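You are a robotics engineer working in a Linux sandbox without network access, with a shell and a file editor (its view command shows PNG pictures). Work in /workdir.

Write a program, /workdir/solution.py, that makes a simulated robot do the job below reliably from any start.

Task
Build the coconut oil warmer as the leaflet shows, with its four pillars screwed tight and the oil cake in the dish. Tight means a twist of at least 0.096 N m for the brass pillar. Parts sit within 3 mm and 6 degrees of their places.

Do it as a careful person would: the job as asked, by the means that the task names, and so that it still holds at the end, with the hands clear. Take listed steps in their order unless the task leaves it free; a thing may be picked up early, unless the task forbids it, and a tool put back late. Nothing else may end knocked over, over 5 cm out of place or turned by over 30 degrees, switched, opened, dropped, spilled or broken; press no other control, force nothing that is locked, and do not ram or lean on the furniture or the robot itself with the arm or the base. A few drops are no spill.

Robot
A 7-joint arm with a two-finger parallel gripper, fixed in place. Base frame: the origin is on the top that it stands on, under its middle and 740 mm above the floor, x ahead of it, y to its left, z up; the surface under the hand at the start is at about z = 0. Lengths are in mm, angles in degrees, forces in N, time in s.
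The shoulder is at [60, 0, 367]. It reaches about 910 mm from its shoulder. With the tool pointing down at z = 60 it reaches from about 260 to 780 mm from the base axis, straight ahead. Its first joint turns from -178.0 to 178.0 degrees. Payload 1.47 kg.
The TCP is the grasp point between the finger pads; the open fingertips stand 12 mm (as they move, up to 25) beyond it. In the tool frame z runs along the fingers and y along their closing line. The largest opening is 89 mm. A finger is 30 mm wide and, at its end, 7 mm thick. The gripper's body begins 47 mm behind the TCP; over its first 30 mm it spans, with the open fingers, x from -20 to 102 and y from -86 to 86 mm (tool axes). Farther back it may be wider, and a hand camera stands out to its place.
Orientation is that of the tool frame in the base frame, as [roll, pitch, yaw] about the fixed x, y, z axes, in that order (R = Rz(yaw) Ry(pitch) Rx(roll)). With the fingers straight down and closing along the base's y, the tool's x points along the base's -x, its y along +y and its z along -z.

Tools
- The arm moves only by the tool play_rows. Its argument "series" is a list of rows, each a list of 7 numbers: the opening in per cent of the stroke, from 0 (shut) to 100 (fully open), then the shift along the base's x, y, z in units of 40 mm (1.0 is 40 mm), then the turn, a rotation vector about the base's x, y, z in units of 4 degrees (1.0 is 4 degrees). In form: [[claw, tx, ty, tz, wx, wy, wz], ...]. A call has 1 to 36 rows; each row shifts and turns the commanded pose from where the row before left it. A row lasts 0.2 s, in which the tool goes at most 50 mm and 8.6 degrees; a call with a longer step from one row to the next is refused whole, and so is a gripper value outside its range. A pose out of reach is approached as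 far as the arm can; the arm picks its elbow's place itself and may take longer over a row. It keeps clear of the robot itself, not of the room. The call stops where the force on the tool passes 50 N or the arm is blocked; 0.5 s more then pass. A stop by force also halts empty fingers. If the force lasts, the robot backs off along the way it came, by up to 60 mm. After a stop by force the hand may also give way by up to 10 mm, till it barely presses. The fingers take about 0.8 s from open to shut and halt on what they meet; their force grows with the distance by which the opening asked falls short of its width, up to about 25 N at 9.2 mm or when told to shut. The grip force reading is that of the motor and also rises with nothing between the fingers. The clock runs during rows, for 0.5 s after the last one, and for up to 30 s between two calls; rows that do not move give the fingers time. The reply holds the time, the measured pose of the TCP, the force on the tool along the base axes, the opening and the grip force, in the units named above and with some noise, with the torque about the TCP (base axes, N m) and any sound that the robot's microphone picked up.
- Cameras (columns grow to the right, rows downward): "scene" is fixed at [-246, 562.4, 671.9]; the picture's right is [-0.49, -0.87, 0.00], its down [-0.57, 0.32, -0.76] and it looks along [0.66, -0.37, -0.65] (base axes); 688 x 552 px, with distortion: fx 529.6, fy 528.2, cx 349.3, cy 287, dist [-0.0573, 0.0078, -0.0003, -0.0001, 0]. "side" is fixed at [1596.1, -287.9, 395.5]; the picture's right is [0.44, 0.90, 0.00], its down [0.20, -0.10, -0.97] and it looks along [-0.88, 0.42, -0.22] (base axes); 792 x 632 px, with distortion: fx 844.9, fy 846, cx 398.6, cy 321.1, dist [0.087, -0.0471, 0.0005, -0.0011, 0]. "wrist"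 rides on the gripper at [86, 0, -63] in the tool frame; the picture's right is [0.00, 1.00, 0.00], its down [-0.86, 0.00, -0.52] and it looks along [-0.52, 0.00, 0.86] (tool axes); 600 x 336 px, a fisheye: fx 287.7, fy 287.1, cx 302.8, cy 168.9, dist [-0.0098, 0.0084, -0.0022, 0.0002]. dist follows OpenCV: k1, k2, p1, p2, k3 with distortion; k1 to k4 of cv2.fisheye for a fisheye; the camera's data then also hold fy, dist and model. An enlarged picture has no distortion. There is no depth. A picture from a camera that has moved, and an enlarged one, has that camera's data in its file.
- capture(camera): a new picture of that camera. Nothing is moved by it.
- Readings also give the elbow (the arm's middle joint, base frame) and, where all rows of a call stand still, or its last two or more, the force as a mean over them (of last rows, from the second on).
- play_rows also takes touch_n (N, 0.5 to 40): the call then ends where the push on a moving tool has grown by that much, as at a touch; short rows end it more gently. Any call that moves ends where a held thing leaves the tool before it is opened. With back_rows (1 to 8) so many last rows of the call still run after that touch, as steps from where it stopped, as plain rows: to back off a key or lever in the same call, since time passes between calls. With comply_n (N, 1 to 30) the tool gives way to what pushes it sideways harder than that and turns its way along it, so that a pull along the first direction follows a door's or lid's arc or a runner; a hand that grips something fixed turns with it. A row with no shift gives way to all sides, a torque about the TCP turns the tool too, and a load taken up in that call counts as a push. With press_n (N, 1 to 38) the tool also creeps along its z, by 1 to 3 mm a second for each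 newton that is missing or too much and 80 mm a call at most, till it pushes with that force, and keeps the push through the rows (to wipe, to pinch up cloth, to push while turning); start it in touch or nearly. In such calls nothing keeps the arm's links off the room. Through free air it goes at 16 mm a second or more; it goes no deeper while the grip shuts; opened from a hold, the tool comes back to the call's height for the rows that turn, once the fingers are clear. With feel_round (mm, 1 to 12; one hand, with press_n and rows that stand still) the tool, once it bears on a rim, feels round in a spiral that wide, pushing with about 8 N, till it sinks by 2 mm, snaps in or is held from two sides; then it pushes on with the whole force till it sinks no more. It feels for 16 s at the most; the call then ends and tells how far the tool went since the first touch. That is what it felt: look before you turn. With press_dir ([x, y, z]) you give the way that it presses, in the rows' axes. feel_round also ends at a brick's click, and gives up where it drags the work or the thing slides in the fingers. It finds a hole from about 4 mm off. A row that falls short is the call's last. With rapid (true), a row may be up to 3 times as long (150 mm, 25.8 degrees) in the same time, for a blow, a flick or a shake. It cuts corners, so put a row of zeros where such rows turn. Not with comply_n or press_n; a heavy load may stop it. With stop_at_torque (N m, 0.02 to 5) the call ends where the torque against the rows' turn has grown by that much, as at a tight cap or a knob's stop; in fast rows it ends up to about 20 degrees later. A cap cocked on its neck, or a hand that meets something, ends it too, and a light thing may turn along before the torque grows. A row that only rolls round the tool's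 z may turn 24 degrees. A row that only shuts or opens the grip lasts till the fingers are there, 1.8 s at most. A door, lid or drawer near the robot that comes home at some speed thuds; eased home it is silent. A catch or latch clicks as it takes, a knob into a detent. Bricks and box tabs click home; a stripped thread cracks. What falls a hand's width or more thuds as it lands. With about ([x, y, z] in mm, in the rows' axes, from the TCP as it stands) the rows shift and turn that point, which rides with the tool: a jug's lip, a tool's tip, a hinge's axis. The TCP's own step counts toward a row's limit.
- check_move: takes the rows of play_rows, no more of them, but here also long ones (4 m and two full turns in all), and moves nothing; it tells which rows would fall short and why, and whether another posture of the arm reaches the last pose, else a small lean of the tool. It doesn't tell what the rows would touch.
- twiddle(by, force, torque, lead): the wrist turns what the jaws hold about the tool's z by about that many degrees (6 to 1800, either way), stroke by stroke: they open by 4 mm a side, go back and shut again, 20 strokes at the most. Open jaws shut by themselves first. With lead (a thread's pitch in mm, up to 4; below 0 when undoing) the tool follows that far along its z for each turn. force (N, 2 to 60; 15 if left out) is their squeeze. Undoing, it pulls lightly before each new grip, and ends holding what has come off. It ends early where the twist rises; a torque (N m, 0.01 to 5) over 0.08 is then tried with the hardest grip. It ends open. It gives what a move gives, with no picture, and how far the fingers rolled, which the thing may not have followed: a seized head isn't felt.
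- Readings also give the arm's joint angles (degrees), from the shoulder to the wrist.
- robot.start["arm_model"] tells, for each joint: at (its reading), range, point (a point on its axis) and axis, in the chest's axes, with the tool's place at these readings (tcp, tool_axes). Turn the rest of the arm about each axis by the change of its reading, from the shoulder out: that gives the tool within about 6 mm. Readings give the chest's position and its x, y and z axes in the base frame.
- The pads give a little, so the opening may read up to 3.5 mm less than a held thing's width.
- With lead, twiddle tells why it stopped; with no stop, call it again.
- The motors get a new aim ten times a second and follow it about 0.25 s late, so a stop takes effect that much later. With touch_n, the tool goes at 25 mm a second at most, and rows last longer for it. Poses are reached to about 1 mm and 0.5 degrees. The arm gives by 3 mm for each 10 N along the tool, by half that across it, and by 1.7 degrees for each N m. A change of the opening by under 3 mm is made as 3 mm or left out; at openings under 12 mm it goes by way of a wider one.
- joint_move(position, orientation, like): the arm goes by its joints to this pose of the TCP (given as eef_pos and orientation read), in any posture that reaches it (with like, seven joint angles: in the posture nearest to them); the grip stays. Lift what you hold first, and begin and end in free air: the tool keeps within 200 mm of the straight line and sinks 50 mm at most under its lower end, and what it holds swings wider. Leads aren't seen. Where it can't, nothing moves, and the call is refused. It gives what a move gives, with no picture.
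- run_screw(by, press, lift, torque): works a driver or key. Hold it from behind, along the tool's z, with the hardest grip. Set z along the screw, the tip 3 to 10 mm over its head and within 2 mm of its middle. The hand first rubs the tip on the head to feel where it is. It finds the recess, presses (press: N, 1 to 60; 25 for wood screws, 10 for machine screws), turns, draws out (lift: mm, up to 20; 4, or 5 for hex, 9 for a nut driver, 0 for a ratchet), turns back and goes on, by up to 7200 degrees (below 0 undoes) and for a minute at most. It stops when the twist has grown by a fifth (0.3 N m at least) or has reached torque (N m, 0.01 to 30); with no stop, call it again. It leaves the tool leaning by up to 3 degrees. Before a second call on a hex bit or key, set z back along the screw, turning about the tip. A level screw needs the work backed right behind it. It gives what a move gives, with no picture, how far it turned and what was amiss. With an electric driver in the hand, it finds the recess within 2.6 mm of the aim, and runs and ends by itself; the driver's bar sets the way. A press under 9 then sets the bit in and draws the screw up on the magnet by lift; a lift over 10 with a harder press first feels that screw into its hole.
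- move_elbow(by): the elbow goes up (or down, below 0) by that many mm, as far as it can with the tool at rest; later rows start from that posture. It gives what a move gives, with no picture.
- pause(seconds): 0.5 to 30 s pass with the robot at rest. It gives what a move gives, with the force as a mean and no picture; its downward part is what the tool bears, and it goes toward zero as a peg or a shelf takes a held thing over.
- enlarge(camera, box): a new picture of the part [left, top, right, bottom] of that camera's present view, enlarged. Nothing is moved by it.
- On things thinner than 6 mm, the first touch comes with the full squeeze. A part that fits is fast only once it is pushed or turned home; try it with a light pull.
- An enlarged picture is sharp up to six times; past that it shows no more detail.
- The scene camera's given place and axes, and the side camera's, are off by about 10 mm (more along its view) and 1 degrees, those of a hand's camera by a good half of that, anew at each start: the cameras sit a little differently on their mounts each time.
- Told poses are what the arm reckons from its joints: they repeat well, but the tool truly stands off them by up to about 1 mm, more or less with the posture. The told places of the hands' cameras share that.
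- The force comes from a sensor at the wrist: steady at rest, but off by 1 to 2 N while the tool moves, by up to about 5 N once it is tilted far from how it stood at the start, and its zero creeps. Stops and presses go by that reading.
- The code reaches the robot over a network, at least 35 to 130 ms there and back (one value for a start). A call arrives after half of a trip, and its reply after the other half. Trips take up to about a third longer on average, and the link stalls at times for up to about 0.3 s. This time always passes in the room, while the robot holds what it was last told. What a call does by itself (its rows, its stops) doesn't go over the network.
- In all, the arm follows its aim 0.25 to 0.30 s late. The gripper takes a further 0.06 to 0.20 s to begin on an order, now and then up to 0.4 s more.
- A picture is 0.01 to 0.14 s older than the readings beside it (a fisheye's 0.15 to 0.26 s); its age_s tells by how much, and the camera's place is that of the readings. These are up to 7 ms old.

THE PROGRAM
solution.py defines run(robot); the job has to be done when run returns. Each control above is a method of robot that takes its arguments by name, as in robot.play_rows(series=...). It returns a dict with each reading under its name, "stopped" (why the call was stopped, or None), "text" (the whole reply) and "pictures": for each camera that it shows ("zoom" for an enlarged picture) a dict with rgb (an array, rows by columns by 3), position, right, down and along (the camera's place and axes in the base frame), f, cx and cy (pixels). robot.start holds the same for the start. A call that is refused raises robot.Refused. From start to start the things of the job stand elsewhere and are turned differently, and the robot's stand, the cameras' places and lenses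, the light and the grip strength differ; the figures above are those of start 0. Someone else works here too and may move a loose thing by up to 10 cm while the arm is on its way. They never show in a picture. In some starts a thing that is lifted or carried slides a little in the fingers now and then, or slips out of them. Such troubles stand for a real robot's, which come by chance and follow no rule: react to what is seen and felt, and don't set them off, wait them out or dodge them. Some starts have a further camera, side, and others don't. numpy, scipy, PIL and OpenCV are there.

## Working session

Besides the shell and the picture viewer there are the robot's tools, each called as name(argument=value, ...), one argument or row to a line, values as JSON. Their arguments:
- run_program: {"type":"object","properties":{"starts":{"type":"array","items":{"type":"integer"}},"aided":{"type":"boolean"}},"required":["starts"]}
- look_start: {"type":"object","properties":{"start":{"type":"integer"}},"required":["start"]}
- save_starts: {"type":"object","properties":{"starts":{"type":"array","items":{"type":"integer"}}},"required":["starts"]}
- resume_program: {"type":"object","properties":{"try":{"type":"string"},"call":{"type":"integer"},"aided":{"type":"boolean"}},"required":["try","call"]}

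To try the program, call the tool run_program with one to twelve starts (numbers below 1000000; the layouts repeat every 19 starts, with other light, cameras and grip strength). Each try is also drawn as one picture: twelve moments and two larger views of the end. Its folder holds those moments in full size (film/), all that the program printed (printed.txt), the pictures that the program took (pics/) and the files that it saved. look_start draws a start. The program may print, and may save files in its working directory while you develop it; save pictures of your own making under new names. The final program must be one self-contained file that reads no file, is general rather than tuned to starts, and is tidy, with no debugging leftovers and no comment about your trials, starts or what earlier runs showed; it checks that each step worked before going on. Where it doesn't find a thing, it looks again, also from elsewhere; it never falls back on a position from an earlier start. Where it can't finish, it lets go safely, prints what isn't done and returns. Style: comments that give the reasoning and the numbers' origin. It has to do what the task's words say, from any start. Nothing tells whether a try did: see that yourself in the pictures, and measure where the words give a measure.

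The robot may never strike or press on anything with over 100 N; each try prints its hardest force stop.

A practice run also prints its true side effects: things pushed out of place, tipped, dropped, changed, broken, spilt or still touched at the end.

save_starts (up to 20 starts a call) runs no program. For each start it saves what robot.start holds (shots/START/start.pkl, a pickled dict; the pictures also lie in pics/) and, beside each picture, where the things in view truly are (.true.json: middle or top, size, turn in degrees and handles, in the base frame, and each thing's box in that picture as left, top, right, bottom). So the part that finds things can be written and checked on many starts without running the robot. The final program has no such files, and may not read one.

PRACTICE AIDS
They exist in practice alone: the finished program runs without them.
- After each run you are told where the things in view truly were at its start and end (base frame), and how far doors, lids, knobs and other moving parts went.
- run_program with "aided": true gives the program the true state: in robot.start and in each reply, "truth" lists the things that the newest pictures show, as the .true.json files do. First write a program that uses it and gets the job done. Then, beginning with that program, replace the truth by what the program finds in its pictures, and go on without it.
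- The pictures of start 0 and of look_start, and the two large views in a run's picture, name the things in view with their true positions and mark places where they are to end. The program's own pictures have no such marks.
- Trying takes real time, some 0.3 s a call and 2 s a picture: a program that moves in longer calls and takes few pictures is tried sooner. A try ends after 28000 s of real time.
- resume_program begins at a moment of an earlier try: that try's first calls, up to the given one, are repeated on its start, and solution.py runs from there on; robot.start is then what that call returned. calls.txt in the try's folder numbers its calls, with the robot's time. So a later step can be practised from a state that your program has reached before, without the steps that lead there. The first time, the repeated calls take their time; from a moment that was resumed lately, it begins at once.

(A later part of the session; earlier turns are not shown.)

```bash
    def hand_at(self, part, seat, spin, fall):
        return shift(z=fall) @ seat.pose @ turn(z=spin) @ inverse(part.local)

    def choose_seating(self, part, seats):
        """A seat, the part's turn about its axis and its fall, for which the hand has room."""
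        world, shut, opened = self.world, hand_balls(self.arm.opening), hand_balls(self.arm.opening + 9)

        def weigh(seat, spin):
            for fall in range(seat.fall + 1):
                goal = self.hand_at(part, seat, spin, fall)
                poses = [shift(z=up) @ goal for up in (HOVER, 45, 25, 10, 0)]
                poses += [goal @ shift(z=-back) for back in (25, HOVER)]
                if not world.arm_fits(poses[::2]):
                    return None
                gaps, floor = world.room(poses, np.vstack([shut, opened]))
                if min(gaps.min(), floor.min()) > 0.7:
                    return 3 * fall + 2 * max(0, 12 - gaps[:4].min()), poses, (seat, spin, fall)
            return None

        spins = itertools.product(seats, range(0, 360, 10 if part.round else 90))
        return self.cheapest([(awkwardness(self.hand_at(part, *choice, 0)), choice) for choice in spins], weigh)

    def lower(self, part, seat, spin, fall):
        """Lowers a part into its seat by touch. False if it came to rest higher."""
        arm = self.arm
        goal = self.hand_at(part, seat, spin, fall)
        feet = [(0, 0, 0)] if part.round else [(*corner, 0) for corner in CORNERS]
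        above = max(seat.depth - fall, 0) + 3
        arm.go([shift(z=arm.pose[2, 3] - goal[2, 3]) @ goal])
        arm.go([shift(z=above + 12) @ goal], 15.0)
        if arm.follow([shift(z=above) @ goal], 3.0, touch_n=5):
            return False
        arm.settle(shift(z=above) @ goal, carry(part.local, np.array(feet, float)))
        arm.follow([shift(z=-2.0 * (fall == 0)) @ goal], 1.5, touch_n=4)
        if arm.pose[2, 3] - goal[2, 3] > 2.5 and self.feels(part) and seat.host and not fall:
            arm.act("play_rows", series=[[arm.claw, 0, 0, 0, 0, 0, 0]] * 5,
                    press_n=8, feel_round=3, press_dir=[0, 0, -1])
        return arm.pose[2, 3] - goal[2, 3] < 2.5 and self.feels(part)

    def withdraw(self):
        self.arm.go([self.arm.pose @ shift(z=-25)], 6.0)
        self.arm.go([self.arm.aim @ shift(z=25 - HOVER)], 20.0)
        self.arm.rest()

    def place(self, part, seats):
        """Brings the held part to one of the seats. False if its grip suits none of them."""
        arm, scout = self.arm, self.scout
        choice = self.choose_seating(part, seats)
        if choice is None:
            return False
        seat, spin, _ = choice
        expected = self.hand_at(part, *choice)
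        scout.travel(shift(z=HOVER) @ expected)
        self.check_hold(part)
        if seat.host and not scout.sight(self.slate):
            self.slate.lose()
            return True
        if seat.host not in (None, self.slate):
            scout.sight(seat.host, 1.5)
        goal = self.hand_at(part, *choice)
        # After a slide in the fingers, the room round the hand has to be judged anew.
        if apart(goal, expected) > 3 or np.linalg.norm(turn_between(goal, expected)) > 3:
            return True
        if not self.lower(part, *choice):
            raise Trouble(f"the {part.kind} won't go down into its place")
        off = np.clip(part.pose[:2, 3] - seat.pose[:2, 3], -1, 1) * (part.kind != "pillar")
        part.put(shift(*off) @ seat.pose @ turn(z=spin), seat.host)
        arm.grip(arm.opening + 9)
        self.withdraw()
        return True

    def put_down(self, part):
        """Sets a part on the table for a new grip: upright if the hand can, else on its side."""
        spots = [shift(*spot) for spot in self.world.free_spots()]
        lying = [spot @ turn(z=yaw) @ shift(z=part.radius) @ turn(y=90) @ shift(z=-part.height / 2)
                 for spot in spots for yaw in range(0, 360, 30)]
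        if not any(self.place(part, [Seat(None, pose) for pose in poses]) for poses in (spots, lying)):
            raise Trouble(f"there is no way to put the {part.kind} down")

    def confirm(self, part, seat):
        """Whether a look shows the part in its seat. What isn't seen there counts as lost."""
        scout = self.scout
        if apart(self.arm.pose, seat.pose) > 250:
            scout.travel(next(scout.lookouts(seat.pose[:3, 3])))
        # A part that was found in its seat after a fall is taken to sit flat there.
        spin = heading(part.pose[:, 0]) - heading(seat.pose[:, 0])
        off = part.pose[:2, 3] - seat.pose[:2, 3]
        part.put(shift(*off) @ seat.pose @ turn(z=spin), seat.host)
        if not scout.sight(self.slate):
            self.slate.lose()
        elif not scout.sight(part, 2.5):
            part.lose()
        return part.pose is not None and seat.holds(part)

    def screw_down(self, pillar, seat):
        """Grips a pillar that stands on its stud from straight above, and turns it till it is tight."""
        arm = self.arm
        pillar.put(seat.pose, self.slate)

        def weigh(yaw):
            poses = [grasp_pose(pillar, yaw, 0) @ shift(z=-back) for back in (HOVER, 0)]
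            return (0, poses, yaw) if self.world.arm_fits(poses) else None

        yaw = self.cheapest([(awkwardness(grasp_pose(pillar, yaw, 0)), [yaw]) for yaw in range(0, 360, 10)], weigh)
        if yaw is None:
            raise Trouble("the hand can't stand upright over a pillar")
        self.scout.travel(grasp_pose(pillar, yaw, 0) @ shift(z=-HOVER), GRIPS["pillar"][0] + 16)
        if not self.scout.sight(self.slate):
            return self.slate.lose()
        self.reach_for(grasp_pose(pillar, yaw, 0))
        # The thread takes four turns, and one call makes three.
        for _ in range(4):
            reply = arm.act("twiddle", by=1800, force=15, torque=TIGHT, lead=1)
            arm.claw = 100 * arm.opening / OPEN
            if "rose to the torque" in reply["text"]:
                seat.local = shift(*seat.local[:2, 3], SLATE_TOP)
                pillar.put(seat.pose, self.slate)
                return self.withdraw()
        raise Trouble("a pillar doesn't get tight")

    # ---- the steps

    def advance(self, part, seat):
        """Does what comes next for a part. True once it is seen where it belongs."""
        likely = [pose for pose in (self.taken_from, seat.host.pose is not None and seat.pose)
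                  if isinstance(pose, np.ndarray)]
        self.scout.search([thing for thing in self.world.things if thing.kind not in ("rest", "leaflet")], likely)
        if part is self.world.held:
            if not self.place(part, [seat]):
                self.put_down(part)
        elif not seat.holds(part):
            self.pick(part)
        elif self.confirm(part, seat):
            if part.kind != "pillar" or seat.local[2, 3] == SLATE_TOP:
                return True
            self.screw_down(part, seat)
        return False

    def recover(self):
        """Backs off after a trouble, and takes note of what is no longer where it was."""
        arm, part = self.arm, self.world.held
        arm.act("pause", seconds=1)
        if part and self.feels(part):
            arm.follow([shift(z=25) @ arm.pose], 6.0, touch_n=8)
            return
        if part:
            part.lose()
        if arm.opening > 3 and arm.reading["gripper_force"] > 2:
            arm.grip(arm.opening + 9)
        if arm.pose[2, 3] < 250:
            arm.follow([arm.pose @ shift(z=-HOVER)], 8.0)
            if not part and self.scout.calibrated:
                self.scout.review()

    def persist(self, action):
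        """Repeats an action till it says that it is done, and recovers from its troubles."""
        mishaps = 0
        for _ in range(5 * MISHAPS):
            try:
                if action():
                    return
            except (Trouble, self.robot.Refused):
                mishaps += 1
                if mishaps == MISHAPS:
                    raise
                self.recover()
        raise Trouble("it keeps coming out wrong")

    def prepare(self):
        if not self.scout.calibrated:
            self.scout.unfold()
            self.scout.calibrate()
        self.scout.survey()
        self.scout.search(self.world.loose)
        return True

    def steps(self):
        """The leaflet's steps in their order, each as a part and its seat."""
        world, slate = self.world, self.slate
        pillars = [thing for thing in world.things if thing.kind == "pillar"]
        steps = [(pillar, Seat(slate, shift(*stud, 24), 6)) for pillar, stud in zip(pillars, STUDS)]
        steps += [(world["cup"], Seat(slate, shift(*RING, SLATE_TOP), 4)),
                  (world["tealight"], Seat(world["cup"], shift(z=6), 8, fall=8)),
                  (world["chimney"], Seat(slate, shift(*RING, SLATE_TOP), 14)),
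                  (world["plate"], Seat(slate, shift(*RING, SLATE_TOP + 78), 11)),
                  (world["dish"], Seat(world["plate"], shift(z=-2), 10)),
                  (world["cake"], Seat(world["dish"], shift(z=16), 26, fall=28)),
                  (world["lid"], Seat(world["dish"], shift(z=37), 5))]
        return steps + [(world[kind], Seat(slate, shift(*at, 22), 24)) for kind, at in SOCKETS.items()]

    def build(self):
        left = self.steps()
        try:
            self.persist(self.prepare)
            while left:
                self.persist(lambda: self.advance(*left[0]))
                left.pop(0)
        except (Trouble, self.robot.Refused) as trouble:
            print(f"Stopped, because {trouble}. Not in place:", ", ".join(part.kind for part, _ in left))


def run(robot):
    Job(robot).build()
E
sed -i 's/p4.py >/p4.py p5.py >/' mk.sh
python3 - <<'E'
s=open('/workdir/dev/tail.py').read()
s=s.replace('import pickle, traceback','import pickle, traceback, time')
a=s.index("for n in 'choose_grasp"); b=s.index('_init=')
s=s[:a]+'''_wrap(Job,'choose_grasp',lambda s,p,r:f"{polar(p.pose@r[0]).round()} open {r[1]} theta {180-lean(r[0]):.0f}")
_wrap(Job,'choose_seating',lambda s,p,seats,r:f"{polar(s.hand_at(p,*r)).round()} fall {r[2]} {'' if r[0].host else 'RELAY'}" if r else 'NONE')
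for n in 'pick recover screw_down'.split(): _wrap(Job,n,_st)
_wrap(Job,'advance',lambda s,p,seat,r:f"DONE off {(p.pose[:3,3]-seat.pose[:3,3])}" if r else None)
_wrap(Job,'lower',lambda s,part,seat,spin,fall,r:f"{r} off {part.pose[:3,3]-seat.pose[:3,3]} lean {lean(part.pose):.1f} F {s.arm.reading['wrist_force']}")
_wrap(Scout,'calibrate',lambda s,r:f"{s.arm.mount[:3,3]} {turn_between(np.eye(4),s.arm.mount)}")
_wrap(Scout,'try_travel',lambda s,*a:None if a[-1] else f'NO WAY {polar(s.arm.aim).round()} {polar(a[0]).round()}')
_wrap(Scout,'spot_fallen',lambda s,v,p,l,r:'not found' if p.pose is None else f'FOUND {p.middle()} lean {lean(p.pose):.0f}')
_wrap(Job,'prepare',lambda s,r:{t.kind:(*t.pose[:2,3].round().astype(int).tolist(),round(heading(t.pose[:,0]))) for t in s.world.things[:10] if t.pose is not None})
'''+s[b:]
a=s.index("        log(f'#{_N[0]}',name,*[x.kind"); b=s.index('    setattr')
s=s[:a]+'''        o=after(self,*a,r)
        if o is not None: log(f'#{_N[0]}',name,*[x.kind for x in a if isinstance(x,Thing)],o,f'({time.time()-t:.0f}s)')
        return r
'''+s[b:]
s=s.replace("if not hasattr(e,'seen'): e.seen=1; log(f'#{_N[0]}',name,'TROUBLE',e)","if not hasattr(e,'seen'): e.seen=1; log(f'#{_N[0]}',name,'TROUBLE',str(e)[:90]); print(round(_J[0].arm.reading['t']),name,*[x.kind for x in a if isinstance(x,Thing)],str(e).replace('a move was stopped: stopped in row','')[:40])")
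s=s.replace("if reach[0] not in (24,) and not (reach[2]==14):","if reach[0] not in (24,) and not (reach[2]==14) and (reach[3]!=10 or s>.6):")
open('/workdir/dev/tail.py','w').write(s)
E
cat > t5.py <<'E'
exec(open('final.py').read())
from tr import *
import time,sys
np.set_printoptions(precision=0,suppress=True,linewidth=170)
NM={'slate':'slate base','plate':'top plate','cup':'candle cup','chimney':'glass chimney','dish':'teal dish','lid':'teal lid','tealight':'tealight','cake':'coconut oil cake'}
class R:
    def __init__(s,d): s.start=d
    def check_move(s,series): assert len(series)<=36; return {'text':'every row is in reach'}
def setup(s):
    T={t['name']:t for t in truth(s)}; J=Job(R(start(s))); P=lambda t:shift(*t['centre'][:2])@turn(z=t['yaw']); W=J.world; A=J.arm
    for k,n in NM.items():
        if n in T: W[k].put(shift(z=12*(k=='plate'))@P(T[n])); W.table.append(P(T[n])[:3,3])
    W['rack'].put(P(T['round brush'])@shift(y=-28))
    if W['plate'].pose is not None: W['rest'].put(shift(z=-12)@W['plate'].pose)
    if 'leaflet' in T: W['leaflet'].put(P(T['leaflet'])@shift(y=-96.5)@turn(x=-30))
    J.legs=0
    def go(path,*a,**k): A.hand.put(path[-1]); A.aim=path[-1]; J.legs+=1
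    A.go=go; A.rest=A.raise_elbow=lambda:0; go([J.scout.lookout(640,J.scout.middle)]); return J
def wid(J,w): J.arm.reading={**J.arm.reading,'width':w}
def take(J,part):
    A=J.arm; g,op=J.choose_grasp(part); g=part.pose@g; o=''
    if not J.scout.try_travel(g@shift(z=-HOVER),op): o+='NOWAY1'
    gap=J.world.room([g],hand_balls(op),but=part)[0][0]; A.go([g]); part.put(part.pose,A.hand); wid(J,GRIPS[part.kind][0]); A.go([shift(z=30)@g]); t=180-lean(g)
    return o+(f"(t{t:.0f},y{polar(g)[3]:.0f})" if t>1 else '')+(f'g{gap:.0f}' if gap<6 else '')+('' if op-GRIPS[part.kind][0]>15 else 'n')
def put(J,part,seats):
    A=J.arm; c=J.choose_seating(part,seats)
    if c is None: return None
    g=J.hand_at(part,*c); o='' if J.scout.try_travel(shift(z=HOVER)@g) else 'NOWAY2'
    part.put(c[0].pose@turn(z=c[1]),c[0].host); wid(J,A.opening+9); A.go([g@shift(z=-HOVER)]); return o+(f'f{c[2]}' if c[2] else '')
if __name__=='__main__':
  for s in ([int(a) for a in sys.argv[1:]] or S):
    J=setup(s); o=f'{s}:'; t0=time.time()
    for part,seat in J.steps():
        if part.pose is None: o+=f' {part.kind}?'; part.put(seat.pose,seat.host); continue
        o+=' '+part.kind[:3]
        try: o+=take(J,part)
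        except Trouble: o+=f' NOGRASP r={polar(part.pose)[0]:.0f}'; part.put(seat.pose,seat.host); continue
        r=put(J,part,[seat]); o+='RELAY' if r is None else r
        part.put(seat.pose if part.kind!='pillar' else shift(z=-4)@seat.pose,seat.host)
    print(o,J.legs,f'{time.time()-t0:.0f}s',flush=True)
E
sh mk.sh; (OMP_NUM_THREADS=1 python3 t5.py 0 2 3 4 5 6 7 8 9 > /tmp/a.txt 2>&1 & OMP_NUM_THREADS=1 python3 t5.py 10 11 12 13 14 15 16 17 18 > /tmp/b.txt 2>&1; wait); cat /tmp/a.txt /tmp/b.txt
```

```text
<string>:1260: UserWarning: Gimbal lock detected. Setting third angle to zero since it is not possible to uniquely determine all angles.
0: pil pil pil pil cup teaf2 chi(t40,y-0) plag4 dis(t5,y1) cakf16 lid(t20,y0) dip bru 89 8s
2: pil(t5,y-1) pil pil pil cup teaf2 chi pla NOGRASP r=171 dis(t30,y2) cakf17 lid dip bru 79 9s
3: pil pil pil pil cup teaf2 chi plag4 dis cak(t25,y-3)f18 lid(t25,y1) dip bru 89 9s
4: pil(t10,y11) pil(t5,y23) pil pil cup teaf2 chi(t10,y0) plag4 dis cakf16 lid dip bru 89 9s
5: pil pil pil pil cup tea(t30,y1)f4 chi pla NOGRASP r=802 dis(t20,y2) cakf16 lid dip bru 81 9s
6: pil pil pil pil cup tea(t15,y4)f4 chi(t35,y-0) plag4 dis(t25,y-2) cak(t15,y-0)f18 lid(t20,y-2) dip bru 88 9s
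7: pil(t10,y2) pil pil pil(t5,y7)NOWAY2 cup teaf2 chi(t10,y-1) plag4 dis(t25,y-6) cakf17 lid dip bru 84 9s
8: pil(t10,y-3) pil pil pil(t10,y1) cup tea(t10,y4)f4 chi plag4NOWAY2 dis cakf16 lid dip bru 89 10s
9: pil pil pil pil cup teaf2 chi plag4NOWAY2 dis cakf16 lid dip bru 87 9s
<string>:1260: UserWarning: Gimbal lock detected. Setting third angle to zero since it is not possible to uniquely determine all angles.
10: pil(t15,y0) pil pil pil(t10,y4) cup teaf2 chi plag4 dis cakf16 lid dip bru 90 8s
11: pil(t15,y3) pil pil pil(t10,y-3) cup teaf2 chi plag4 dis cakf16 lid dip bru 89 9s
12: pil(t20,y-2) pil(t5,y37) pil pil(t15,y2) cup teaf2 chi plag4 dis(t30,y4) cakf17 lid dip bru(t5,y1) 87 9s
13: pil(t5,y-2) pil pil pil cup teaf2 chi plag4NOWAY2 dis cak(t15,y1)f18 lid dip bru 89 10s
14: pil(t5,y-1) pil pil pil cup teaf2 chi plag4 dis cakf16 lid dip bru 85 8s
15: pil(t15,y-2) pil(t5,y37) pil pil(t15,y2) cup teaf2 chi plag4 dis(t10,y1) cakf16 lid dip bru 87 8s
16: pil(t5,y-3) pil pil pil(t5,y2) cup teaf2 chi plag4 dis(t5,y4) cakf17 lid(t25,y0) dip bru 87 8s
17: pil pil pil pil cup teaf2 chi pla NOGRASP r=163 dis cak(t20,y-2)f18 lid dip bru 79 8s
18: pil(t10,y1) pil pil pil(t10,y-5) cup teaf2 chi plag4 dis(t40,y5) cakf16 lid dip bru 89 9s
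```

```bash
cd /workdir/dev; ls; wc -l p*.py tail.py; cat p1.py
```

```text
b1.py
b2.py
b3.py
base0.pkl
base1.pkl
base2.pkl
c1.py
e1.py
e2.py
e3.py
e4.py
final.py
g1.py
g2.py
g3.py
g4.py
geo.py
lib0.py
m1.py
mk.sh
mont.py
p1.py
p2.py
p3.py
p4.py
p4_old.py
p5.py
s1.py
s2.py
s3.py
sh.py
t1.py
t2.py
t3.py
t4.py
t5.py
t6.py
tail.py
tr.py
x1.py
   280 p1.py
   370 p2.py
   180 p3.py
   326 p4.py
   474 p4_old.py
   383 p5.py
    61 tail.py
  2074 total
"""Builds the coconut oil warmer, guided by the wrist camera and the wrist's force sensor.

Every part is described by a few upright solids. The same solids give the edges that are
fitted to enlarged pictures, tell what hides what, and keep the hand clear of things.
The parts fit with about 1 mm of play, so the camera's mount is first measured on the
slate, and each part is looked at before it is gripped, in the fingers and once let go.

Lengths are in mm and angles in degrees. A pose is a 4 x 4 matrix in the base frame.
"""
import heapq
import itertools

import cv2
import numpy as np
from scipy.optimize import least_squares
from scipy.sparse.csgraph import dijkstra
from scipy.spatial.transform import Rotation


class Trouble(Exception):
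    """A step went wrong in a way that a new attempt may mend."""


# ------------------------------------------------------------------------------ poses

inverse = np.linalg.inv


def shift(x=0.0, y=0.0, z=0.0):
    pose = np.eye(4)
    pose[:3, 3] = x, y, z
    return pose


def turn(x=0.0, y=0.0, z=0.0):
    """The pose that turns by this rotation vector."""
    pose = np.eye(4)
    pose[:3, :3] = cv2.Rodrigues(np.radians([float(x), float(y), float(z)]))[0]
    return pose


def nudge(change):
    """Three shifts and a rotation vector as a pose."""
    return shift(*change[:3]) @ turn(*change[3:])


def turn_between(start, end):
    return Rotation.from_matrix(end[:3, :3] @ start[:3, :3].T).as_rotvec(degrees=True)


def apart(one, other):
    return np.linalg.norm(one[:3, 3] - other[:3, 3])


def carry(pose, points):
    return points @ pose[:3, :3].T + pose[:3, 3]


def heading(vector):
    return np.degrees(np.arctan2(vector[1], vector[0]))


def toward(angle):
    return np.array([np.cos(np.radians(angle)), np.sin(np.radians(angle)), 0.0])


def wrap(angle):
    return (angle + 180) % 360 - 180


def lean(pose):
    """How far a part's axis is from upright."""
    return np.degrees(np.arccos(np.clip(pose[2, 2], -1, 1)))


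def ramp(value, low, high):
    return np.clip((value - low) / (high - low), 0, 1)


# ------------------------------------------------------------------------------ parts

class Solid:
    """An upright prism between two heights, with round holes (x, y, radius) through it.

    `size` is a radius or the two half lengths of an oblong. A solid that is not `sharp`
    only stands for a volume: no edges of it are looked for. A `rim` shows all round.
    """

    def __init__(self, size, low, high, at=(0, 0), bore=0, holes=(), sharp=True, rim=False):
        self.size, self.low, self.high, self.sharp, self.rim = size, low, high, sharp, rim
        self.at = np.array(at, float)
        self.holes = [(*at, bore)] if bore else holes
        self.radius = np.linalg.norm(size)

    def footprint(self, points):
        """Signed distance from the ground plan, holes left aside."""
        x, y = points[..., 0] - self.at[0], points[..., 1] - self.at[1]
        if np.isscalar(self.size):
            return np.hypot(x, y) - self.size
        return self._meet(np.abs(x) - self.size[0], np.abs(y) - self.size[1])

    def distance(self, points):
        side = self.footprint(points)
        for x, y, radius in self.holes:
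            side = np.maximum(side, radius - np.hypot(points[..., 0] - x, points[..., 1] - y))
        height = points[..., 2]
        return self._meet(side, np.maximum(self.low - height, height - self.high))

    @staticmethod
    def _meet(a, b):
        return np.hypot(np.maximum(a, 0), np.maximum(b, 0)) + np.minimum(np.maximum(a, b), 0)

    def _walls(self):
        """Points round the ground plan and its holes, each with its outward normal."""
        circles = [(x, y, radius, -1) for x, y, radius in self.holes]
        if np.isscalar(self.size):
            circles.append((*self.at, self.size, 1))
        else:
            for axis, side in itertools.product((0, 1), (1, -1)):
                normal, run = side * np.eye(2)[axis], np.eye(2)[1 - axis] * self.size
                steps = np.linspace(-0.94, 0.94, int(run.sum() / 2.5))[:, None]
                yield self.at + normal * self.size + steps * run, np.tile(normal, (len(steps), 1))
        for x, y, radius, side in circles:
            angles = np.linspace(0, 2 * np.pi, int(8 + 2.2 * radius), endpoint=False)
            spokes = np.column_stack([np.cos(angles), np.sin(angles)])
            yield [x, y] + radius * spokes, side * spokes

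    def skin(self):
        """Points all over the outer wall, no more than 10 mm apart."""
        ring = np.vstack([points for points, _ in self._walls()])[::2]
        heights = np.linspace(self.low, self.high, int((self.high - self.low) / 10) + 2)
        return np.vstack([np.column_stack([ring, np.full(len(ring), z)]) for z in heights])

    def contour(self, eye):
        """Points and tangents of the edges where the surface turns away from the eye.

        Edges between two faces in sight are left out, since chamfers blur them.
        """
        points, normals = (np.vstack(part) for part in zip(*self._walls()))
        facing = ((eye[:2] - points) * normals).sum(1) > 0
        tangents = np.column_stack([-normals[:, 1], normals[:, 0], np.zeros(len(points))])
        for height, cap_seen in ((self.high, eye[2] > self.high), (self.low, eye[2] < self.low)):
            keep = (facing != cap_seen) | (self.rim and cap_seen)
            yield np.column_stack([points[keep], np.full(keep.sum(), height)]), tangents[keep]
        away = np.linalg.norm(eye[:2] - self.at)
        if np.isscalar(self.size) and away > 2 * self.size:
            heights = np.arange(self.low + 2, self.high - 1, 4.0)[:, None]
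            spread = np.degrees(np.arccos(self.size / away))
            for side in (spread, -spread):
                foot = [*self.at, 0] + self.size * toward(heading(eye[:2] - self.at) + side)
                yield foot + heights * [0, 0, 1], np.tile([0.0, 0, 1], (len(heights), 1))


# The parts' sizes, as measured in calibrated close-ups. A part's origin is the middle of
# its underside, except that the slate's is on the table and its x points at the sockets.
SLATE_TOP = 20.0
RING = (-28, 0)
CORNERS = [(46, 46), (46, -46), (-46, -46), (-46, 46)]
STUDS = [(RING[0] + x, y) for x, y in CORNERS]
SOCKETS = {"dipper": (80, -34), "brush": (80, 34)}      # as the leaflet's last picture shows
RACK_PLACES = [("pillar", -56, -28), ("pillar", 0, -28), ("pillar", 56, -28),
               ("pillar", -56, 28), ("brush", 0, 28), ("dipper", 56, 28)]
RACK_FLOOR = 5.0
REST_TOP = 12.0
SHAPES = {
    "slate": [Solid((105, 75), 3, 19), Solid(24.8, SLATE_TOP, 24, RING, bore=22.8)]
    + [Solid(3, SLATE_TOP, 28.8, at) for at in STUDS]
    + [Solid(10.5, SLATE_TOP, 46, at, bore=7.5) for at in SOCKETS.values()],
    "rack": [Solid((80, 50), 0, 22)],
    "rest": [Solid((64, 64), 0, REST_TOP, sharp=False)],
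    "pillar": [Solid(9, 0.4, 77.6), Solid(4, 78, 87.5), Solid(2.6, 87.5, 89, sharp=False)],
    "cup": [Solid(21.7, 1, 14, bore=20, rim=True), Solid(21, 0, 6, sharp=False)],
    "tealight": [Solid(18.3, 0.3, 17), Solid(17.7, 18, 18, rim=True)],
    "chimney": [Solid(29, 0, 56, bore=25.8, rim=True)],
    "plate": [Solid((59, 59), 0, 8, holes=[(0, 0, 23)] + [(x, y, 5) for x, y in CORNERS])],
    "dish": [Solid(29, 11, 41.3, bore=25), Solid(22, 0, 10, sharp=False),
             Solid(28, 10.5, 14, sharp=False)],
    "cake": [Solid(20, 0.5, 17)],
    "lid": [Solid(24, 0, 5, sharp=False), Solid(29, 5, 8), Solid(18, 8, 11, sharp=False),
            Solid(8, 14, 28.5)],
    "dipper": [Solid(6.5, 0, 84), Solid(10, 88, 111.5), Solid(6, 84, 115, sharp=False)],
    "brush": [Solid(6.5, 0, 86), Solid(5.8, 86, 100.5), Solid(7.5, 102, 128, sharp=False)],
    # The leaflet's frame lies in its leaning sheet: z up the sheet, y back into its easel.
    "leaflet": [Solid((210, 85), 0, 306, (0, 85), sharp=False)],
    # The robot's own stand: the platform, the drum under it, the pole and the first link.
    "stand": [Solid((135, 169), 60, 100, (0, 51), sharp=False), Solid(130, 0, 60, sharp=False),
              Solid(34, 100, 1500, (-100, 180), sharp=False),
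              Solid(68, 100, 430, (60, 0), sharp=False)],
}
LEAFLET_LEAN = 30.0


class Thing:
    """A shape and its pose. What stands on another thing, or is held, moves with it."""

    def __init__(self, kind, pose=None, on=None):
        self.kind, self.on, self.local, self.last_seen = kind, on, pose, None
        self.solids = SHAPES.get(kind, [])
        self.radius = max([np.linalg.norm(s.at) + s.radius for s in self.solids], default=0)
        self.height = max([s.high for s in self.solids], default=0)
        self.round = all(np.isscalar(solid.size) for solid in self.solids)

    @property
    def pose(self):
        """None while it isn't known where the thing is."""
        if self.on is None or self.local is None:
            return self.local
        return None if self.on.pose is None else self.on.pose @ self.local

    def put(self, pose, on=None):
        self.on = on
        self.local = pose if on is None else inverse(on.pose) @ pose

    def lose(self):
        self.last_seen = self.middle()
        self.put(None)

    def rides(self, other):
        return self is other or (self.on is not None and self.on.rides(other))

    def middle(self):
        return carry(self.pose, np.array([0, 0, self.height / 2]))

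    def skin(self):
        return np.vstack([solid.skin() for solid in self.solids])


def clearance(things, points, limit=60.0):
    """Each point's distance from the nearest of the things, up to a limit."""
    nearest = np.full(points.shape[:-1], limit)
    for thing in things:
        local = carry(inverse(thing.pose), points)
        near = np.hypot(local[..., 0], local[..., 1]) < thing.radius + limit
        near &= local[..., 2] < thing.height + limit
        if thing.solids and near.any():
            distances = np.min([solid.distance(local[near]) for solid in thing.solids], 0)
            nearest[near] = np.minimum(nearest[near], distances)
    return nearest


# ------------------------------------------------------------------------------ the hand

OPEN = 88.8
CAMERA = shift(86.3, 0, -63.5) @ turn(y=-31.16) @ turn(z=90)      # as told, in the tool frame


def crank_angle(opening):
    """The fingers ride on 55 mm cranks, which stand straight at an opening of 17.9 mm."""
    return np.arcsin((opening / 2 - 8.94) / 55)


def fingertip(opening):
    """How far the fingertips stand beyond the TCP: 12 mm when open, 25 at the most."""
    return 55 * np.cos(crank_angle(opening)) - 30


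def hand_balls(opening):
    """The hand as rows of x, y, z and radius in the tool frame, after its pictures."""
    def block(radius, *spans):
        axes = [np.linspace(a, b, int(np.ceil(abs(b - a) / max(5, radius))) + 1) for a, b in spans]
        return [(*centre, radius) for centre in itertools.product(*axes)]

    def rod(radius, start, end):
        count = int(np.linalg.norm(np.subtract(end, start)) / radius) + 2
        return [(*centre, radius) for centre in np.linspace(start, end, count)]

    face, tip = opening / 2, fingertip(opening)
    bend = crank_angle(opening) + np.radians(29.5)
    knuckle = (0, 35 + 50 * np.sin(bend), -90.7 + 50 * np.cos(bend))
    half = (block(2, (-13, 13), (face + 2, face + 5), (tip - 8, tip - 2))
            + block(6.5, (-9, 9), (face + 6.5, face + 6.5), (tip - 40, tip - 15))
            + block(10, (-6, 6), (face + 11, face + 11), (tip - 46, tip - 46))
            + rod(10, (0, face + 11, tip - 46), knuckle) + rod(10, knuckle, (0, 35, -90.7))
            + block(10, (-11, 11), (8, 42), (-57, -57))
            + block(20, (-9, 9), (15, 31), (-90, -90)) + block(20, (-18, 18), (14, 28), (-130, -130))
            + block(15, (-41, -41), (5, 5), (-110, -100)))
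    half = np.array(half)
    middle = rod(12, (78, 0, -73), (38, 0, -128)) + [(*CAMERA[:3, 3], 19)]
    return np.vstack([half, half * [1, -1, 1, 1], middle, rod(45, (0, 0, -170), (0, 0, -260))])
```

```bash
cd /workdir/dev; cat p2.py
```

```text
# ------------------------------------------------------------------------------ pictures

class View:
    """A wrist picture. `mount` is the correction to the camera's told pose, in its own axes."""

    def __init__(self, picture, mount, balls):
        self.picture, self.mount, self.balls = picture, mount, balls
        self.told = told_pose(picture)
        self.rgb = cv2.GaussianBlur(picture["rgb"].astype(np.float32), (0, 0), 0.9)
        self.slopes = [cv2.Sobel(self.rgb, -1, *order, scale=1 / 8) for order in ((1, 0), (0, 1))]
        # An edge must stand well out of the grain, which most of a picture consists of.
        self.slope = np.sqrt((self.slopes[0] ** 2 + self.slopes[1] ** 2).sum(2))
        self.least_slope = max(2.0, 3 * float(np.median(self.slope)))
        self._edge_distances = self._colours = None

    @property
    def eye(self):
        return (self.told @ self.mount)[:3, 3]

    def project(self, points):
        return project(self.picture, self.told @ self.mount, points)

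    def inside(self, pixels):
        return ((pixels > 3) & (pixels < np.array(self.rgb.shape[1::-1]) - 4)).all(-1)

    def scale(self, point):
        """Pixels per mm at a point."""
        return self.picture["f"] / max(carry(inverse(self.told), point)[2], 30)

    def hidden(self, points, things):
        """Which of the points lie in or behind one of the things, or behind the hand."""
        lengths = np.linalg.norm(self.eye - points, axis=1)
        rays = (self.eye - points) / lengths[:, None]
        steps = np.r_[np.arange(0.5, 20), np.arange(20, 100, 2.5), np.arange(100, 520, 5.0)]
        marks = points + np.minimum(steps[:, None], lengths)[..., None] * rays
        offsets = self.balls[:, None, :3] - points
        along = (offsets * rays).sum(2)
        near = (offsets ** 2).sum(2) - along ** 2 < (self.balls[:, 3:] + 1) ** 2
        # Balls within 35 mm of the lens stand for the camera itself.
        behind_hand = (near & (along > 0) & (along < lengths - 35)).any(0)
        return behind_hand | (clearance(things, marks, 1.0) < -0.1).any(0)

    def outline(self, things, others):
        """Points and tangents of those edges of the things that are in sight."""
        pieces = [(carry(thing.pose, points), tangents @ thing.pose[:3, :3].T)
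                  for thing in things for solid in thing.solids if solid.sharp
                  for points, tangents in solid.contour(carry(inverse(thing.pose), self.eye))]
        points, tangents = (np.vstack(part) for part in zip(*pieces))
        keep = self.inside(self.project(points))
        keep[keep] = ~self.hidden(points[keep], things + others)
        return points[keep], tangents[keep]

    def normals(self, points, tangents):
        run = self.project(points + 0.1 * tangents) - self.project(points)
        return run[:, ::-1] * [1, -1] / (np.linalg.norm(run, axis=1, keepdims=True) + 1e-9)

    def edge_distances(self):
        """For eight directions, each pixel's distance from an edge with that normal."""
        if self._edge_distances is None:
            channel = (self.slopes[0] ** 2 + self.slopes[1] ** 2).argmax(2)[..., None]
            dx, dy = (np.take_along_axis(slope, channel, 2)[..., 0] for slope in self.slopes)
            edges = cv2.Canny((16 * dx).astype(np.int16), (16 * dy).astype(np.int16),
                              10 * self.least_slope, 16 * self.least_slope, L2gradient=True) > 0
            angle = np.arctan2(dy, dx)
            masks = [edges & (np.abs(np.sin(angle - k * np.pi / 8)) < 0.36) for k in range(8)]
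            self._edge_distances = np.array([
                cv2.distanceTransform((~mask).astype(np.uint8), cv2.DIST_L2, 3) for mask in masks])
        return self._edge_distances

    def misfit(self, points, tangents, placed, cap, distances):
        """For each placing of an outline, its mean distance from like edges, as a share of `cap`."""
        normals = self.normals(points, tangents)
        bins = np.round(np.arctan2(normals[:, 1], normals[:, 0]) / (np.pi / 8)).astype(int) % 8
        pixels = self.project(placed)
        seen = self.inside(pixels)
        column, row = np.moveaxis(np.round(pixels * seen[..., None]).astype(int), 2, 0)
        return np.where(seen, np.minimum(distances[bins, row, column] / cap, 1), 1).mean(1)

    def snap(self, points, tangents, window):
        """Finds for each point the edge across its tangent, up to `window` pixels off.

        Returns the indices of the points that have one, the edges' pixels and the normals.
        """
        pixels, normals = self.project(points), self.normals(points, tangents)
        steps = np.arange(-window - 0.5, window + 0.6, 0.5)
        grid = (pixels[:, None] + steps[:, None] * normals[:, None]).astype(np.float32)
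        dx, dy = (cv2.remap(slope, grid, None, cv2.INTER_CUBIC) for slope in self.slopes)
        nx, ny = normals[:, 0, None, None], normals[:, 1, None, None]
        across = np.linalg.norm(dx * nx + dy * ny, axis=2)
        aslant = np.linalg.norm(dx * ny - dy * nx, axis=2)[:, 1:-1]
        before, here, after = across[:, :-2], across[:, 1:-1], across[:, 2:]
        peak = (here > before) & (here >= after) & (here > self.least_slope) & (here > 2 * aslant)
        merit = peak * np.sqrt(here) * np.exp(-(steps[1:-1] / window) ** 2)
        found = np.flatnonzero(peak.any(1))
        best = found, merit[found].argmax(1)
        vertex = 0.25 * (before[best] - after[best]) / (before[best] - 2 * here[best] + after[best])
        offsets = steps[1:-1][best[1]] + vertex
        return found, pixels[found] + offsets[:, None] * normals[found], normals[found]

    def colours(self):
        """Sorts the pixels into soft classes.

        Light and colour cast differ, so colours are logarithms of ratios, taken against the
        cream table nearby. Against it teal has 0.3 to 0.6 less red, brass, wood and amber
        0.1 to 0.9 more red or less blue, and white and grey things about 0.1 more blue.
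        """
        if self._colours is None:
            log = np.log(self.rgb + 8)
            tone = np.dstack([log[..., 0] - log[..., 1], log[..., 1] - log[..., 2], log.mean(2)])
            busy = cv2.GaussianBlur(ramp(self.slope, 6, 14), (0, 0), 4)
            cream = (np.abs(tone - [0.03, 0.2, 5.3]) < [0.1, 0.16, 0.7]).all(2) & (busy < 0.03)
            level = np.median(tone[cream], 0) if cream.any() else tone.mean((0, 1))
            for spread in (40, 20):
                bare = (np.abs(tone - level) < [0.05, 0.06, 0.5]).all(2) & (busy < 0.03)
                total = cv2.GaussianBlur(tone * bare[..., None], (0, 0), spread)
                share = cv2.GaussianBlur(bare.astype(np.float32), (0, 0), spread)[..., None]
                level = (total + 0.05 * level) / (share + 0.05)
            red, yellow, light = np.moveaxis(tone - level, 2, 0)
            teal = ramp(-red, 0.14, 0.26)
            warm = np.maximum(ramp(red, 0.05, 0.1), ramp(yellow, 0.14, 0.26))
            grey = np.maximum(ramp(-light, 0.25, 0.4) * ramp(-yellow, -0.03, 0.03),
                              ramp(-light, 0.8, 1.0)) * (1 - teal) * (1 - warm)
            white = ramp(-yellow, 0.025, 0.06) * ramp(light, -0.25, -0.1) * (1 - teal)
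            self._colours = {"teal": teal, "warm": warm, "grey": grey, "white": white,
                             "table": (1 - teal) * (1 - warm) * (1 - grey) * (1 - white),
                             "print": ramp(busy, 0.1, 0.35)}
        return self._colours

    def share(self, colour, points):
        """How much of a colour class shows at each of a grid of points: -1 to 1, 0 out of sight."""
        share = 2 * self.colours()[colour].astype(np.float32) - 1
        return cv2.remap(share, self.project(points).astype(np.float32), None, cv2.INTER_LINEAR)

    def plan(self, colour, height):
        """A colour class laid out on MAP at a height."""
        return self.share(colour, MAP + [0, 0, height])


def told_pose(picture):
    pose = shift(*picture["position"])
    axes = np.column_stack([picture[name] for name in ("right", "down", "along")])
    pose[:3, :3] = Rotation.from_matrix(axes).as_matrix()
    return pose


def project(lens, camera, points):
    local = carry(inverse(camera), points)
    flat = local[..., :2] / np.maximum(local[..., 2:], 1e-3)
    if lens.get("model") == "fisheye":
        radius = np.linalg.norm(flat, axis=-1, keepdims=True) + 1e-9
        angle = np.arctan(radius)
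        flat *= angle * np.polyval([*lens["dist"][::-1], 1], angle ** 2) / radius
    return flat * [lens["f"], lens.get("fy", lens["f"])] + [lens["cx"], lens["cy"]]


# ------------------------------------------------------------------------------ finding things

# A plan of all that the arm can reach, in cells about two pixels of a wide picture across.
CELL = 5.0
MAP = np.dstack([*np.meshgrid(np.arange(-500, 1000, CELL), np.arange(-950, 950, CELL)),
                 np.zeros((380, 300))])

# How each loose thing looks from above: its colour, the heights between which it is as
# wide as its ground plan, that ground plan, and the turn after which it repeats.
LOOKS = {"slate": ("grey", (3, 19), (105, 75), 180), "plate": ("grey", (12, 20), (59, 59), 90),
         "rack": ("warm", (0, 22), (80, 50), 180), "cup": ("warm", (0, 14), 21.5, 0),
         "chimney": ("warm", (3, 53), 30, 0), "dish": ("teal", (12, 42), 29, 0),
         "lid": ("teal", (5, 8), 29, 0), "tealight": ("white", (16, 18), 18, 0),
         "cake": ("white", (15, 17), 20, 0)}


def mean_over(plan, solid, yaw, inner, outer):
    """For each cell, the plan's mean over a band round a solid's ground plan put there."""
    reach = int((np.linalg.norm(solid.at) + solid.radius + max(outer, 0)) / CELL) + 1
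    x, y = CELL * np.mgrid[-reach:reach + 1, -reach:reach + 1][::-1]
    distance = solid.footprint(carry(turn(z=-yaw), np.dstack([x, y, 0 * x])))
    band = ((distance > inner) & (distance < outer)).astype(np.float32)
    return cv2.filter2D(plan, -1, band / band.sum(), borderType=cv2.BORDER_CONSTANT)


def candidates(view, kind, count=3):
    """Poses at which a wide picture shows a patch of the kind's colour and size on the table."""
    colour, heights, size, period = LOOKS[kind]
    # Seen aslant a thing hides the table on one side at its foot, on the other at its top.
    own = np.min([view.plan(colour, height) for height in heights], 0)
    table = np.max([view.plan("table", height) for height in heights], 0)
    solid, yaws = Solid(size, 0, 1), np.arange(0, max(period, 1), 6)
    scores = np.array([(1 + mean_over(own, solid, yaw, -9, -1))
                       * np.maximum(mean_over(table - own, solid, yaw, 5, 20), 0) / 4
                       for yaw in yaws])
    score, best_yaw = scores.max(0), yaws[scores.argmax(0)]
    for _ in range(count):
        cell = np.unravel_index(score.argmax(), score.shape)
        if score[cell] < 0.33:
            return
        yield shift(*MAP[cell]) @ turn(z=best_yaw[cell])
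        score[np.linalg.norm(MAP - MAP[cell], axis=2) < solid.radius + 15] = -1


def colour_of(part):
    """Pillars, dipper and brush, which aren't looked for one by one at first, are all warm."""
    return LOOKS.get(part.kind, ["warm"])[0]


def stray_patches(view, part, slate, others):
    """Places where a wide picture shows the part's colour, and nothing known accounts for it."""
    stray = view.plan(colour_of(part), 12) > 0.2
    stray[stray] = np.linalg.norm(MAP[stray] - view.eye * [1, 1, 0], axis=1) < 450
    cells = MAP[stray] + [0, 0, 12]
    rays = (view.eye - cells) / (view.eye[2] - 12)
    # A part may lie on the slate, so only what stands above its top counts against that.
    stray[stray] = ~(view.hidden(cells - 8 * rays, others) | view.hidden(cells + 9 * rays, [slate]))
    _, _, sizes, centres = cv2.connectedComponentsWithStats(stray.astype(np.uint8))
    areas = sizes[:, cv2.CC_STAT_AREA] * CELL ** 2
    full = 2 * part.radius * max(part.height, 2 * part.radius)
    return [MAP[0, 0] + [*CELL * centre, 0] for centre, area in zip(centres, areas)
            if 0.15 * full < area < 2.5 * full]


def resting_poses(view, part, others, place, reach):
    """The poses that best match a picture, of all in which a fallen part may lie near a place.

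    At each spot and in each attitude the part is let down on what is known to be there.
    """
    pitch = 2.5
    span = reach + np.hypot(part.radius, part.height / 2) + pitch
    run = np.arange(-span, span + pitch, pitch)
    levels = np.arange(0, 170, 2.0)
    columns = np.stack(np.meshgrid(place[0] + run, place[1] + run, levels, indexing="ij"), -1)
    ground = ((clearance(others, columns, 1.0) < 0.5) * levels).max(2)
    offsets = np.array(list(itertools.product(np.arange(-reach, reach + 1, 4.0), repeat=2)))

    # Edges of what is known speak neither for nor against a pose.
    scale = view.scale(place)
    cap, distances = 4 * scale, view.edge_distances().copy()
    explained = np.zeros(distances.shape[1:], np.uint8)
    for pixel in view.project(view.outline(others, [])[0]):
        cv2.circle(explained, np.round(pixel).astype(int), int(2.5 * scale), 1, -1)
    distances[:, explained > 0] = np.maximum(distances[:, explained > 0], 0.6 * cap)

    leans = (0, 15, 30, 50, 72, 90, 108, 130, 155, 180) if part.round else (0, 14, 30)
    attitudes = [turn(z=yaw) @ turn(y=angle) @ turn(z=spin) for angle in leans
                 for yaw in np.linspace(0, 360, int((36 if part.round else 20) * np.sin(np.radians(angle))) + 1, False)
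                 for spin in ([0] if part.round else range(0, 90, 8))]
    skin, trials = part.skin() - [0, 0, part.height / 2], []
    for attitude in attitudes:
        turned = carry(attitude, skin)
        cells = np.round((offsets[:, None] + turned[:, :2] + span) / pitch).astype(int)
        heights = (ground[cells[..., 0], cells[..., 1]] - turned[:, 2]).max(1)
        middles = np.column_stack([place[:2] + offsets, heights])
        centre = np.median(middles, 0)
        model = Thing(part.kind, shift(*centre) @ attitude @ shift(z=-part.height / 2))
        points, tangents = (array[::len(array) // 60 + 1] for array in view.outline([model], []))
        if len(points) > 15:
            costs = view.misfit(points, tangents, points + (middles - centre)[:, None], cap, distances)
            body = middles[:, None] + 0.7 * turned[::len(turned) // 30 + 1]
            costs -= 0.25 * view.share(colour_of(part), body).mean(1)
            trials.append((costs.min(), shift(*middles[costs.argmin()] - centre) @ model.pose))
    poses = []
    for _, pose in sorted(trials, key=lambda trial: trial[0]):
        if all(apart(pose, other) > 15 or pose[:3, 2] @ other[:3, 2] < 0.93 for other in poses):
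            poses.append(pose)
    return poses[:6]


def find_leaflet(views):
    """The pose of a leaning printed sheet with bare table before it and no print round it."""
    def summed(colour, height):
        return sum(view.plan(colour, height) for view in views)

    slope = np.tan(np.radians(LEAFLET_LEAN))
    terms = [(summed("table", 0), Solid((200, 12), 0, 1, (0, -18)), 1.0),
             (summed("table", 8), Solid((200, 6), 0, 1, (0, 10)), -1.0),
             (summed("print", 300), Solid((200, 10), 0, 1, (0, 300 * slope)), -0.5)]
    for height in (40, 130, 220):
        printed = summed("print", height) - summed("table", height)
        terms.append((printed, Solid((205, 15), 0, 1, (0, height * slope)), 0.6))
        terms += [(printed, Solid((15, 15), 0, 1, (x, height * slope)), -0.15) for x in (-230, 230)]

    def best(yaws):
        scores = np.array([sum(weight * mean_over(plan, solid, yaw, -99, 0)
                               for plan, solid, weight in terms) for yaw in yaws])
        index = np.unravel_index(scores.argmax(), scores.shape)
        return scores[index], yaws[index[0]], MAP[index[1:]]

    score, yaw, foot = best(best(np.arange(0, 360, 9))[1] + np.arange(-7.5, 8, 1.5))
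    return shift(*foot) @ turn(z=yaw) @ turn(x=-LEAFLET_LEAN)


def match(view, thing, riders, others, reach, pivot=None):
    """Moves a thing, with what rides on it, till its edges lie on those in a picture.

    `reach` is how far it may be off: three shifts and three turns, in the axes of `pivot`
    (its own pose if none is given). Returns the share of its edge points that are borne out.
    """
    reach, group = np.array(reach, float), [thing] + riders
    pivot = thing.pose if pivot is None else pivot
    start, scale = thing.pose, view.scale(thing.middle())

    def motion(change):
        return pivot @ nudge(change) @ inverse(pivot)

    # First a grid of poses is tried, as fine as some thousands of them allow.
    points, tangents = view.outline(group, others)
    if len(points) < 15:
        return 0.0
    thinned = slice(None, None, len(points) // 120 + 1)
    points, tangents = points[thinned], tangents[thinned]
    lever = np.radians(np.linalg.norm(points - pivot[:3, 3], axis=1).mean())
    travel, pitch = reach * [1, 1, 1, lever, lever, lever], 1.0
    while np.prod(2 * np.round(travel / pitch) + 1) > 12000:
        pitch *= 1.1
    counts = np.round(travel / pitch).astype(int)
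    axes = [np.arange(-n, n + 1) * far / max(n, 1) for n, far in zip(counts, reach)]
    shifts = np.array(list(itertools.product(*axes[:3])))
    cap, trials = 1.5 * pitch * scale, []
    for angles in itertools.product(*axes[3:]):
        placed = carry(motion([0, 0, 0, *angles]), points) + (shifts @ pivot[:3, :3].T)[:, None]
        costs = view.misfit(points, tangents, placed, cap, view.edge_distances())
        trials.append((costs.min(), [*shifts[costs.argmin()], *angles]))
    change, free = np.array(min(trials)[1]), reach > 0

    # Then the best of them is refined by least squares, in ever narrower windows.
    tolerance = max(1.3, 0.45 * scale)
    for window in (max(cap, 3 * tolerance), 2 * tolerance, 1.3 * tolerance):
        thing.put(motion(change) @ start, thing.on)
        points, tangents = view.outline(group, others)
        if len(points) < 15:
            return 0.0
        found, pixels, normals = view.snap(points, tangents, window)
        anchors = carry(inverse(motion(change)), points[found])

        def errors(values):
            change[free] = values
            misses = ((view.project(carry(motion(change), anchors)) - pixels) * normals).sum(1)
            return np.r_[misses, 0.3 * values / reach[free]]

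        result = least_squares(errors, change[free], loss="cauchy", f_scale=window / 4)
        misses = errors(result.x)[:len(found)]
    thing.put(motion(change) @ start, thing.on)
    return float((np.abs(misses) < tolerance).sum() / len(points))


def measure_mount(sightings, slate):
    """The camera's mount, from pictures of the slate, each with the pose that fits it there.

    The slate lies flat and still, so one mount and one pose must explain them all.
    Returns the mount and the worst picture's median miss in mm, and sets the slate's pose.
    """
    edges = []
    for view, pose in sightings:
        slate.put(pose)
        points, tangents = view.outline([slate], [])
        found, pixels, normals = view.snap(points, tangents, 2.5)
        edges.append((view, carry(inverse(pose), points[found]), pixels, normals))
    start = shift(*pose[:2, 3]) @ turn(z=heading(pose[:, 0]))

    def misses(values):
        slate.put(start @ nudge([values[6], values[7], 0, 0, 0, values[8]]))
        for view, points, pixels, normals in edges:
            seen = project(view.picture, view.told @ nudge(values[:6]), carry(slate.pose, points))
            yield ((seen - pixels) * normals).sum(1) / view.scale(start[:3, 3])

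    values = np.zeros(9)
    for loss in ("linear", "cauchy"):
        values = least_squares(lambda v: np.concatenate(list(misses(v))), values,
                               loss=loss, f_scale=0.3).x
    return nudge(values[:6]), max(np.median(np.abs(miss)) for miss in misses(values))
```

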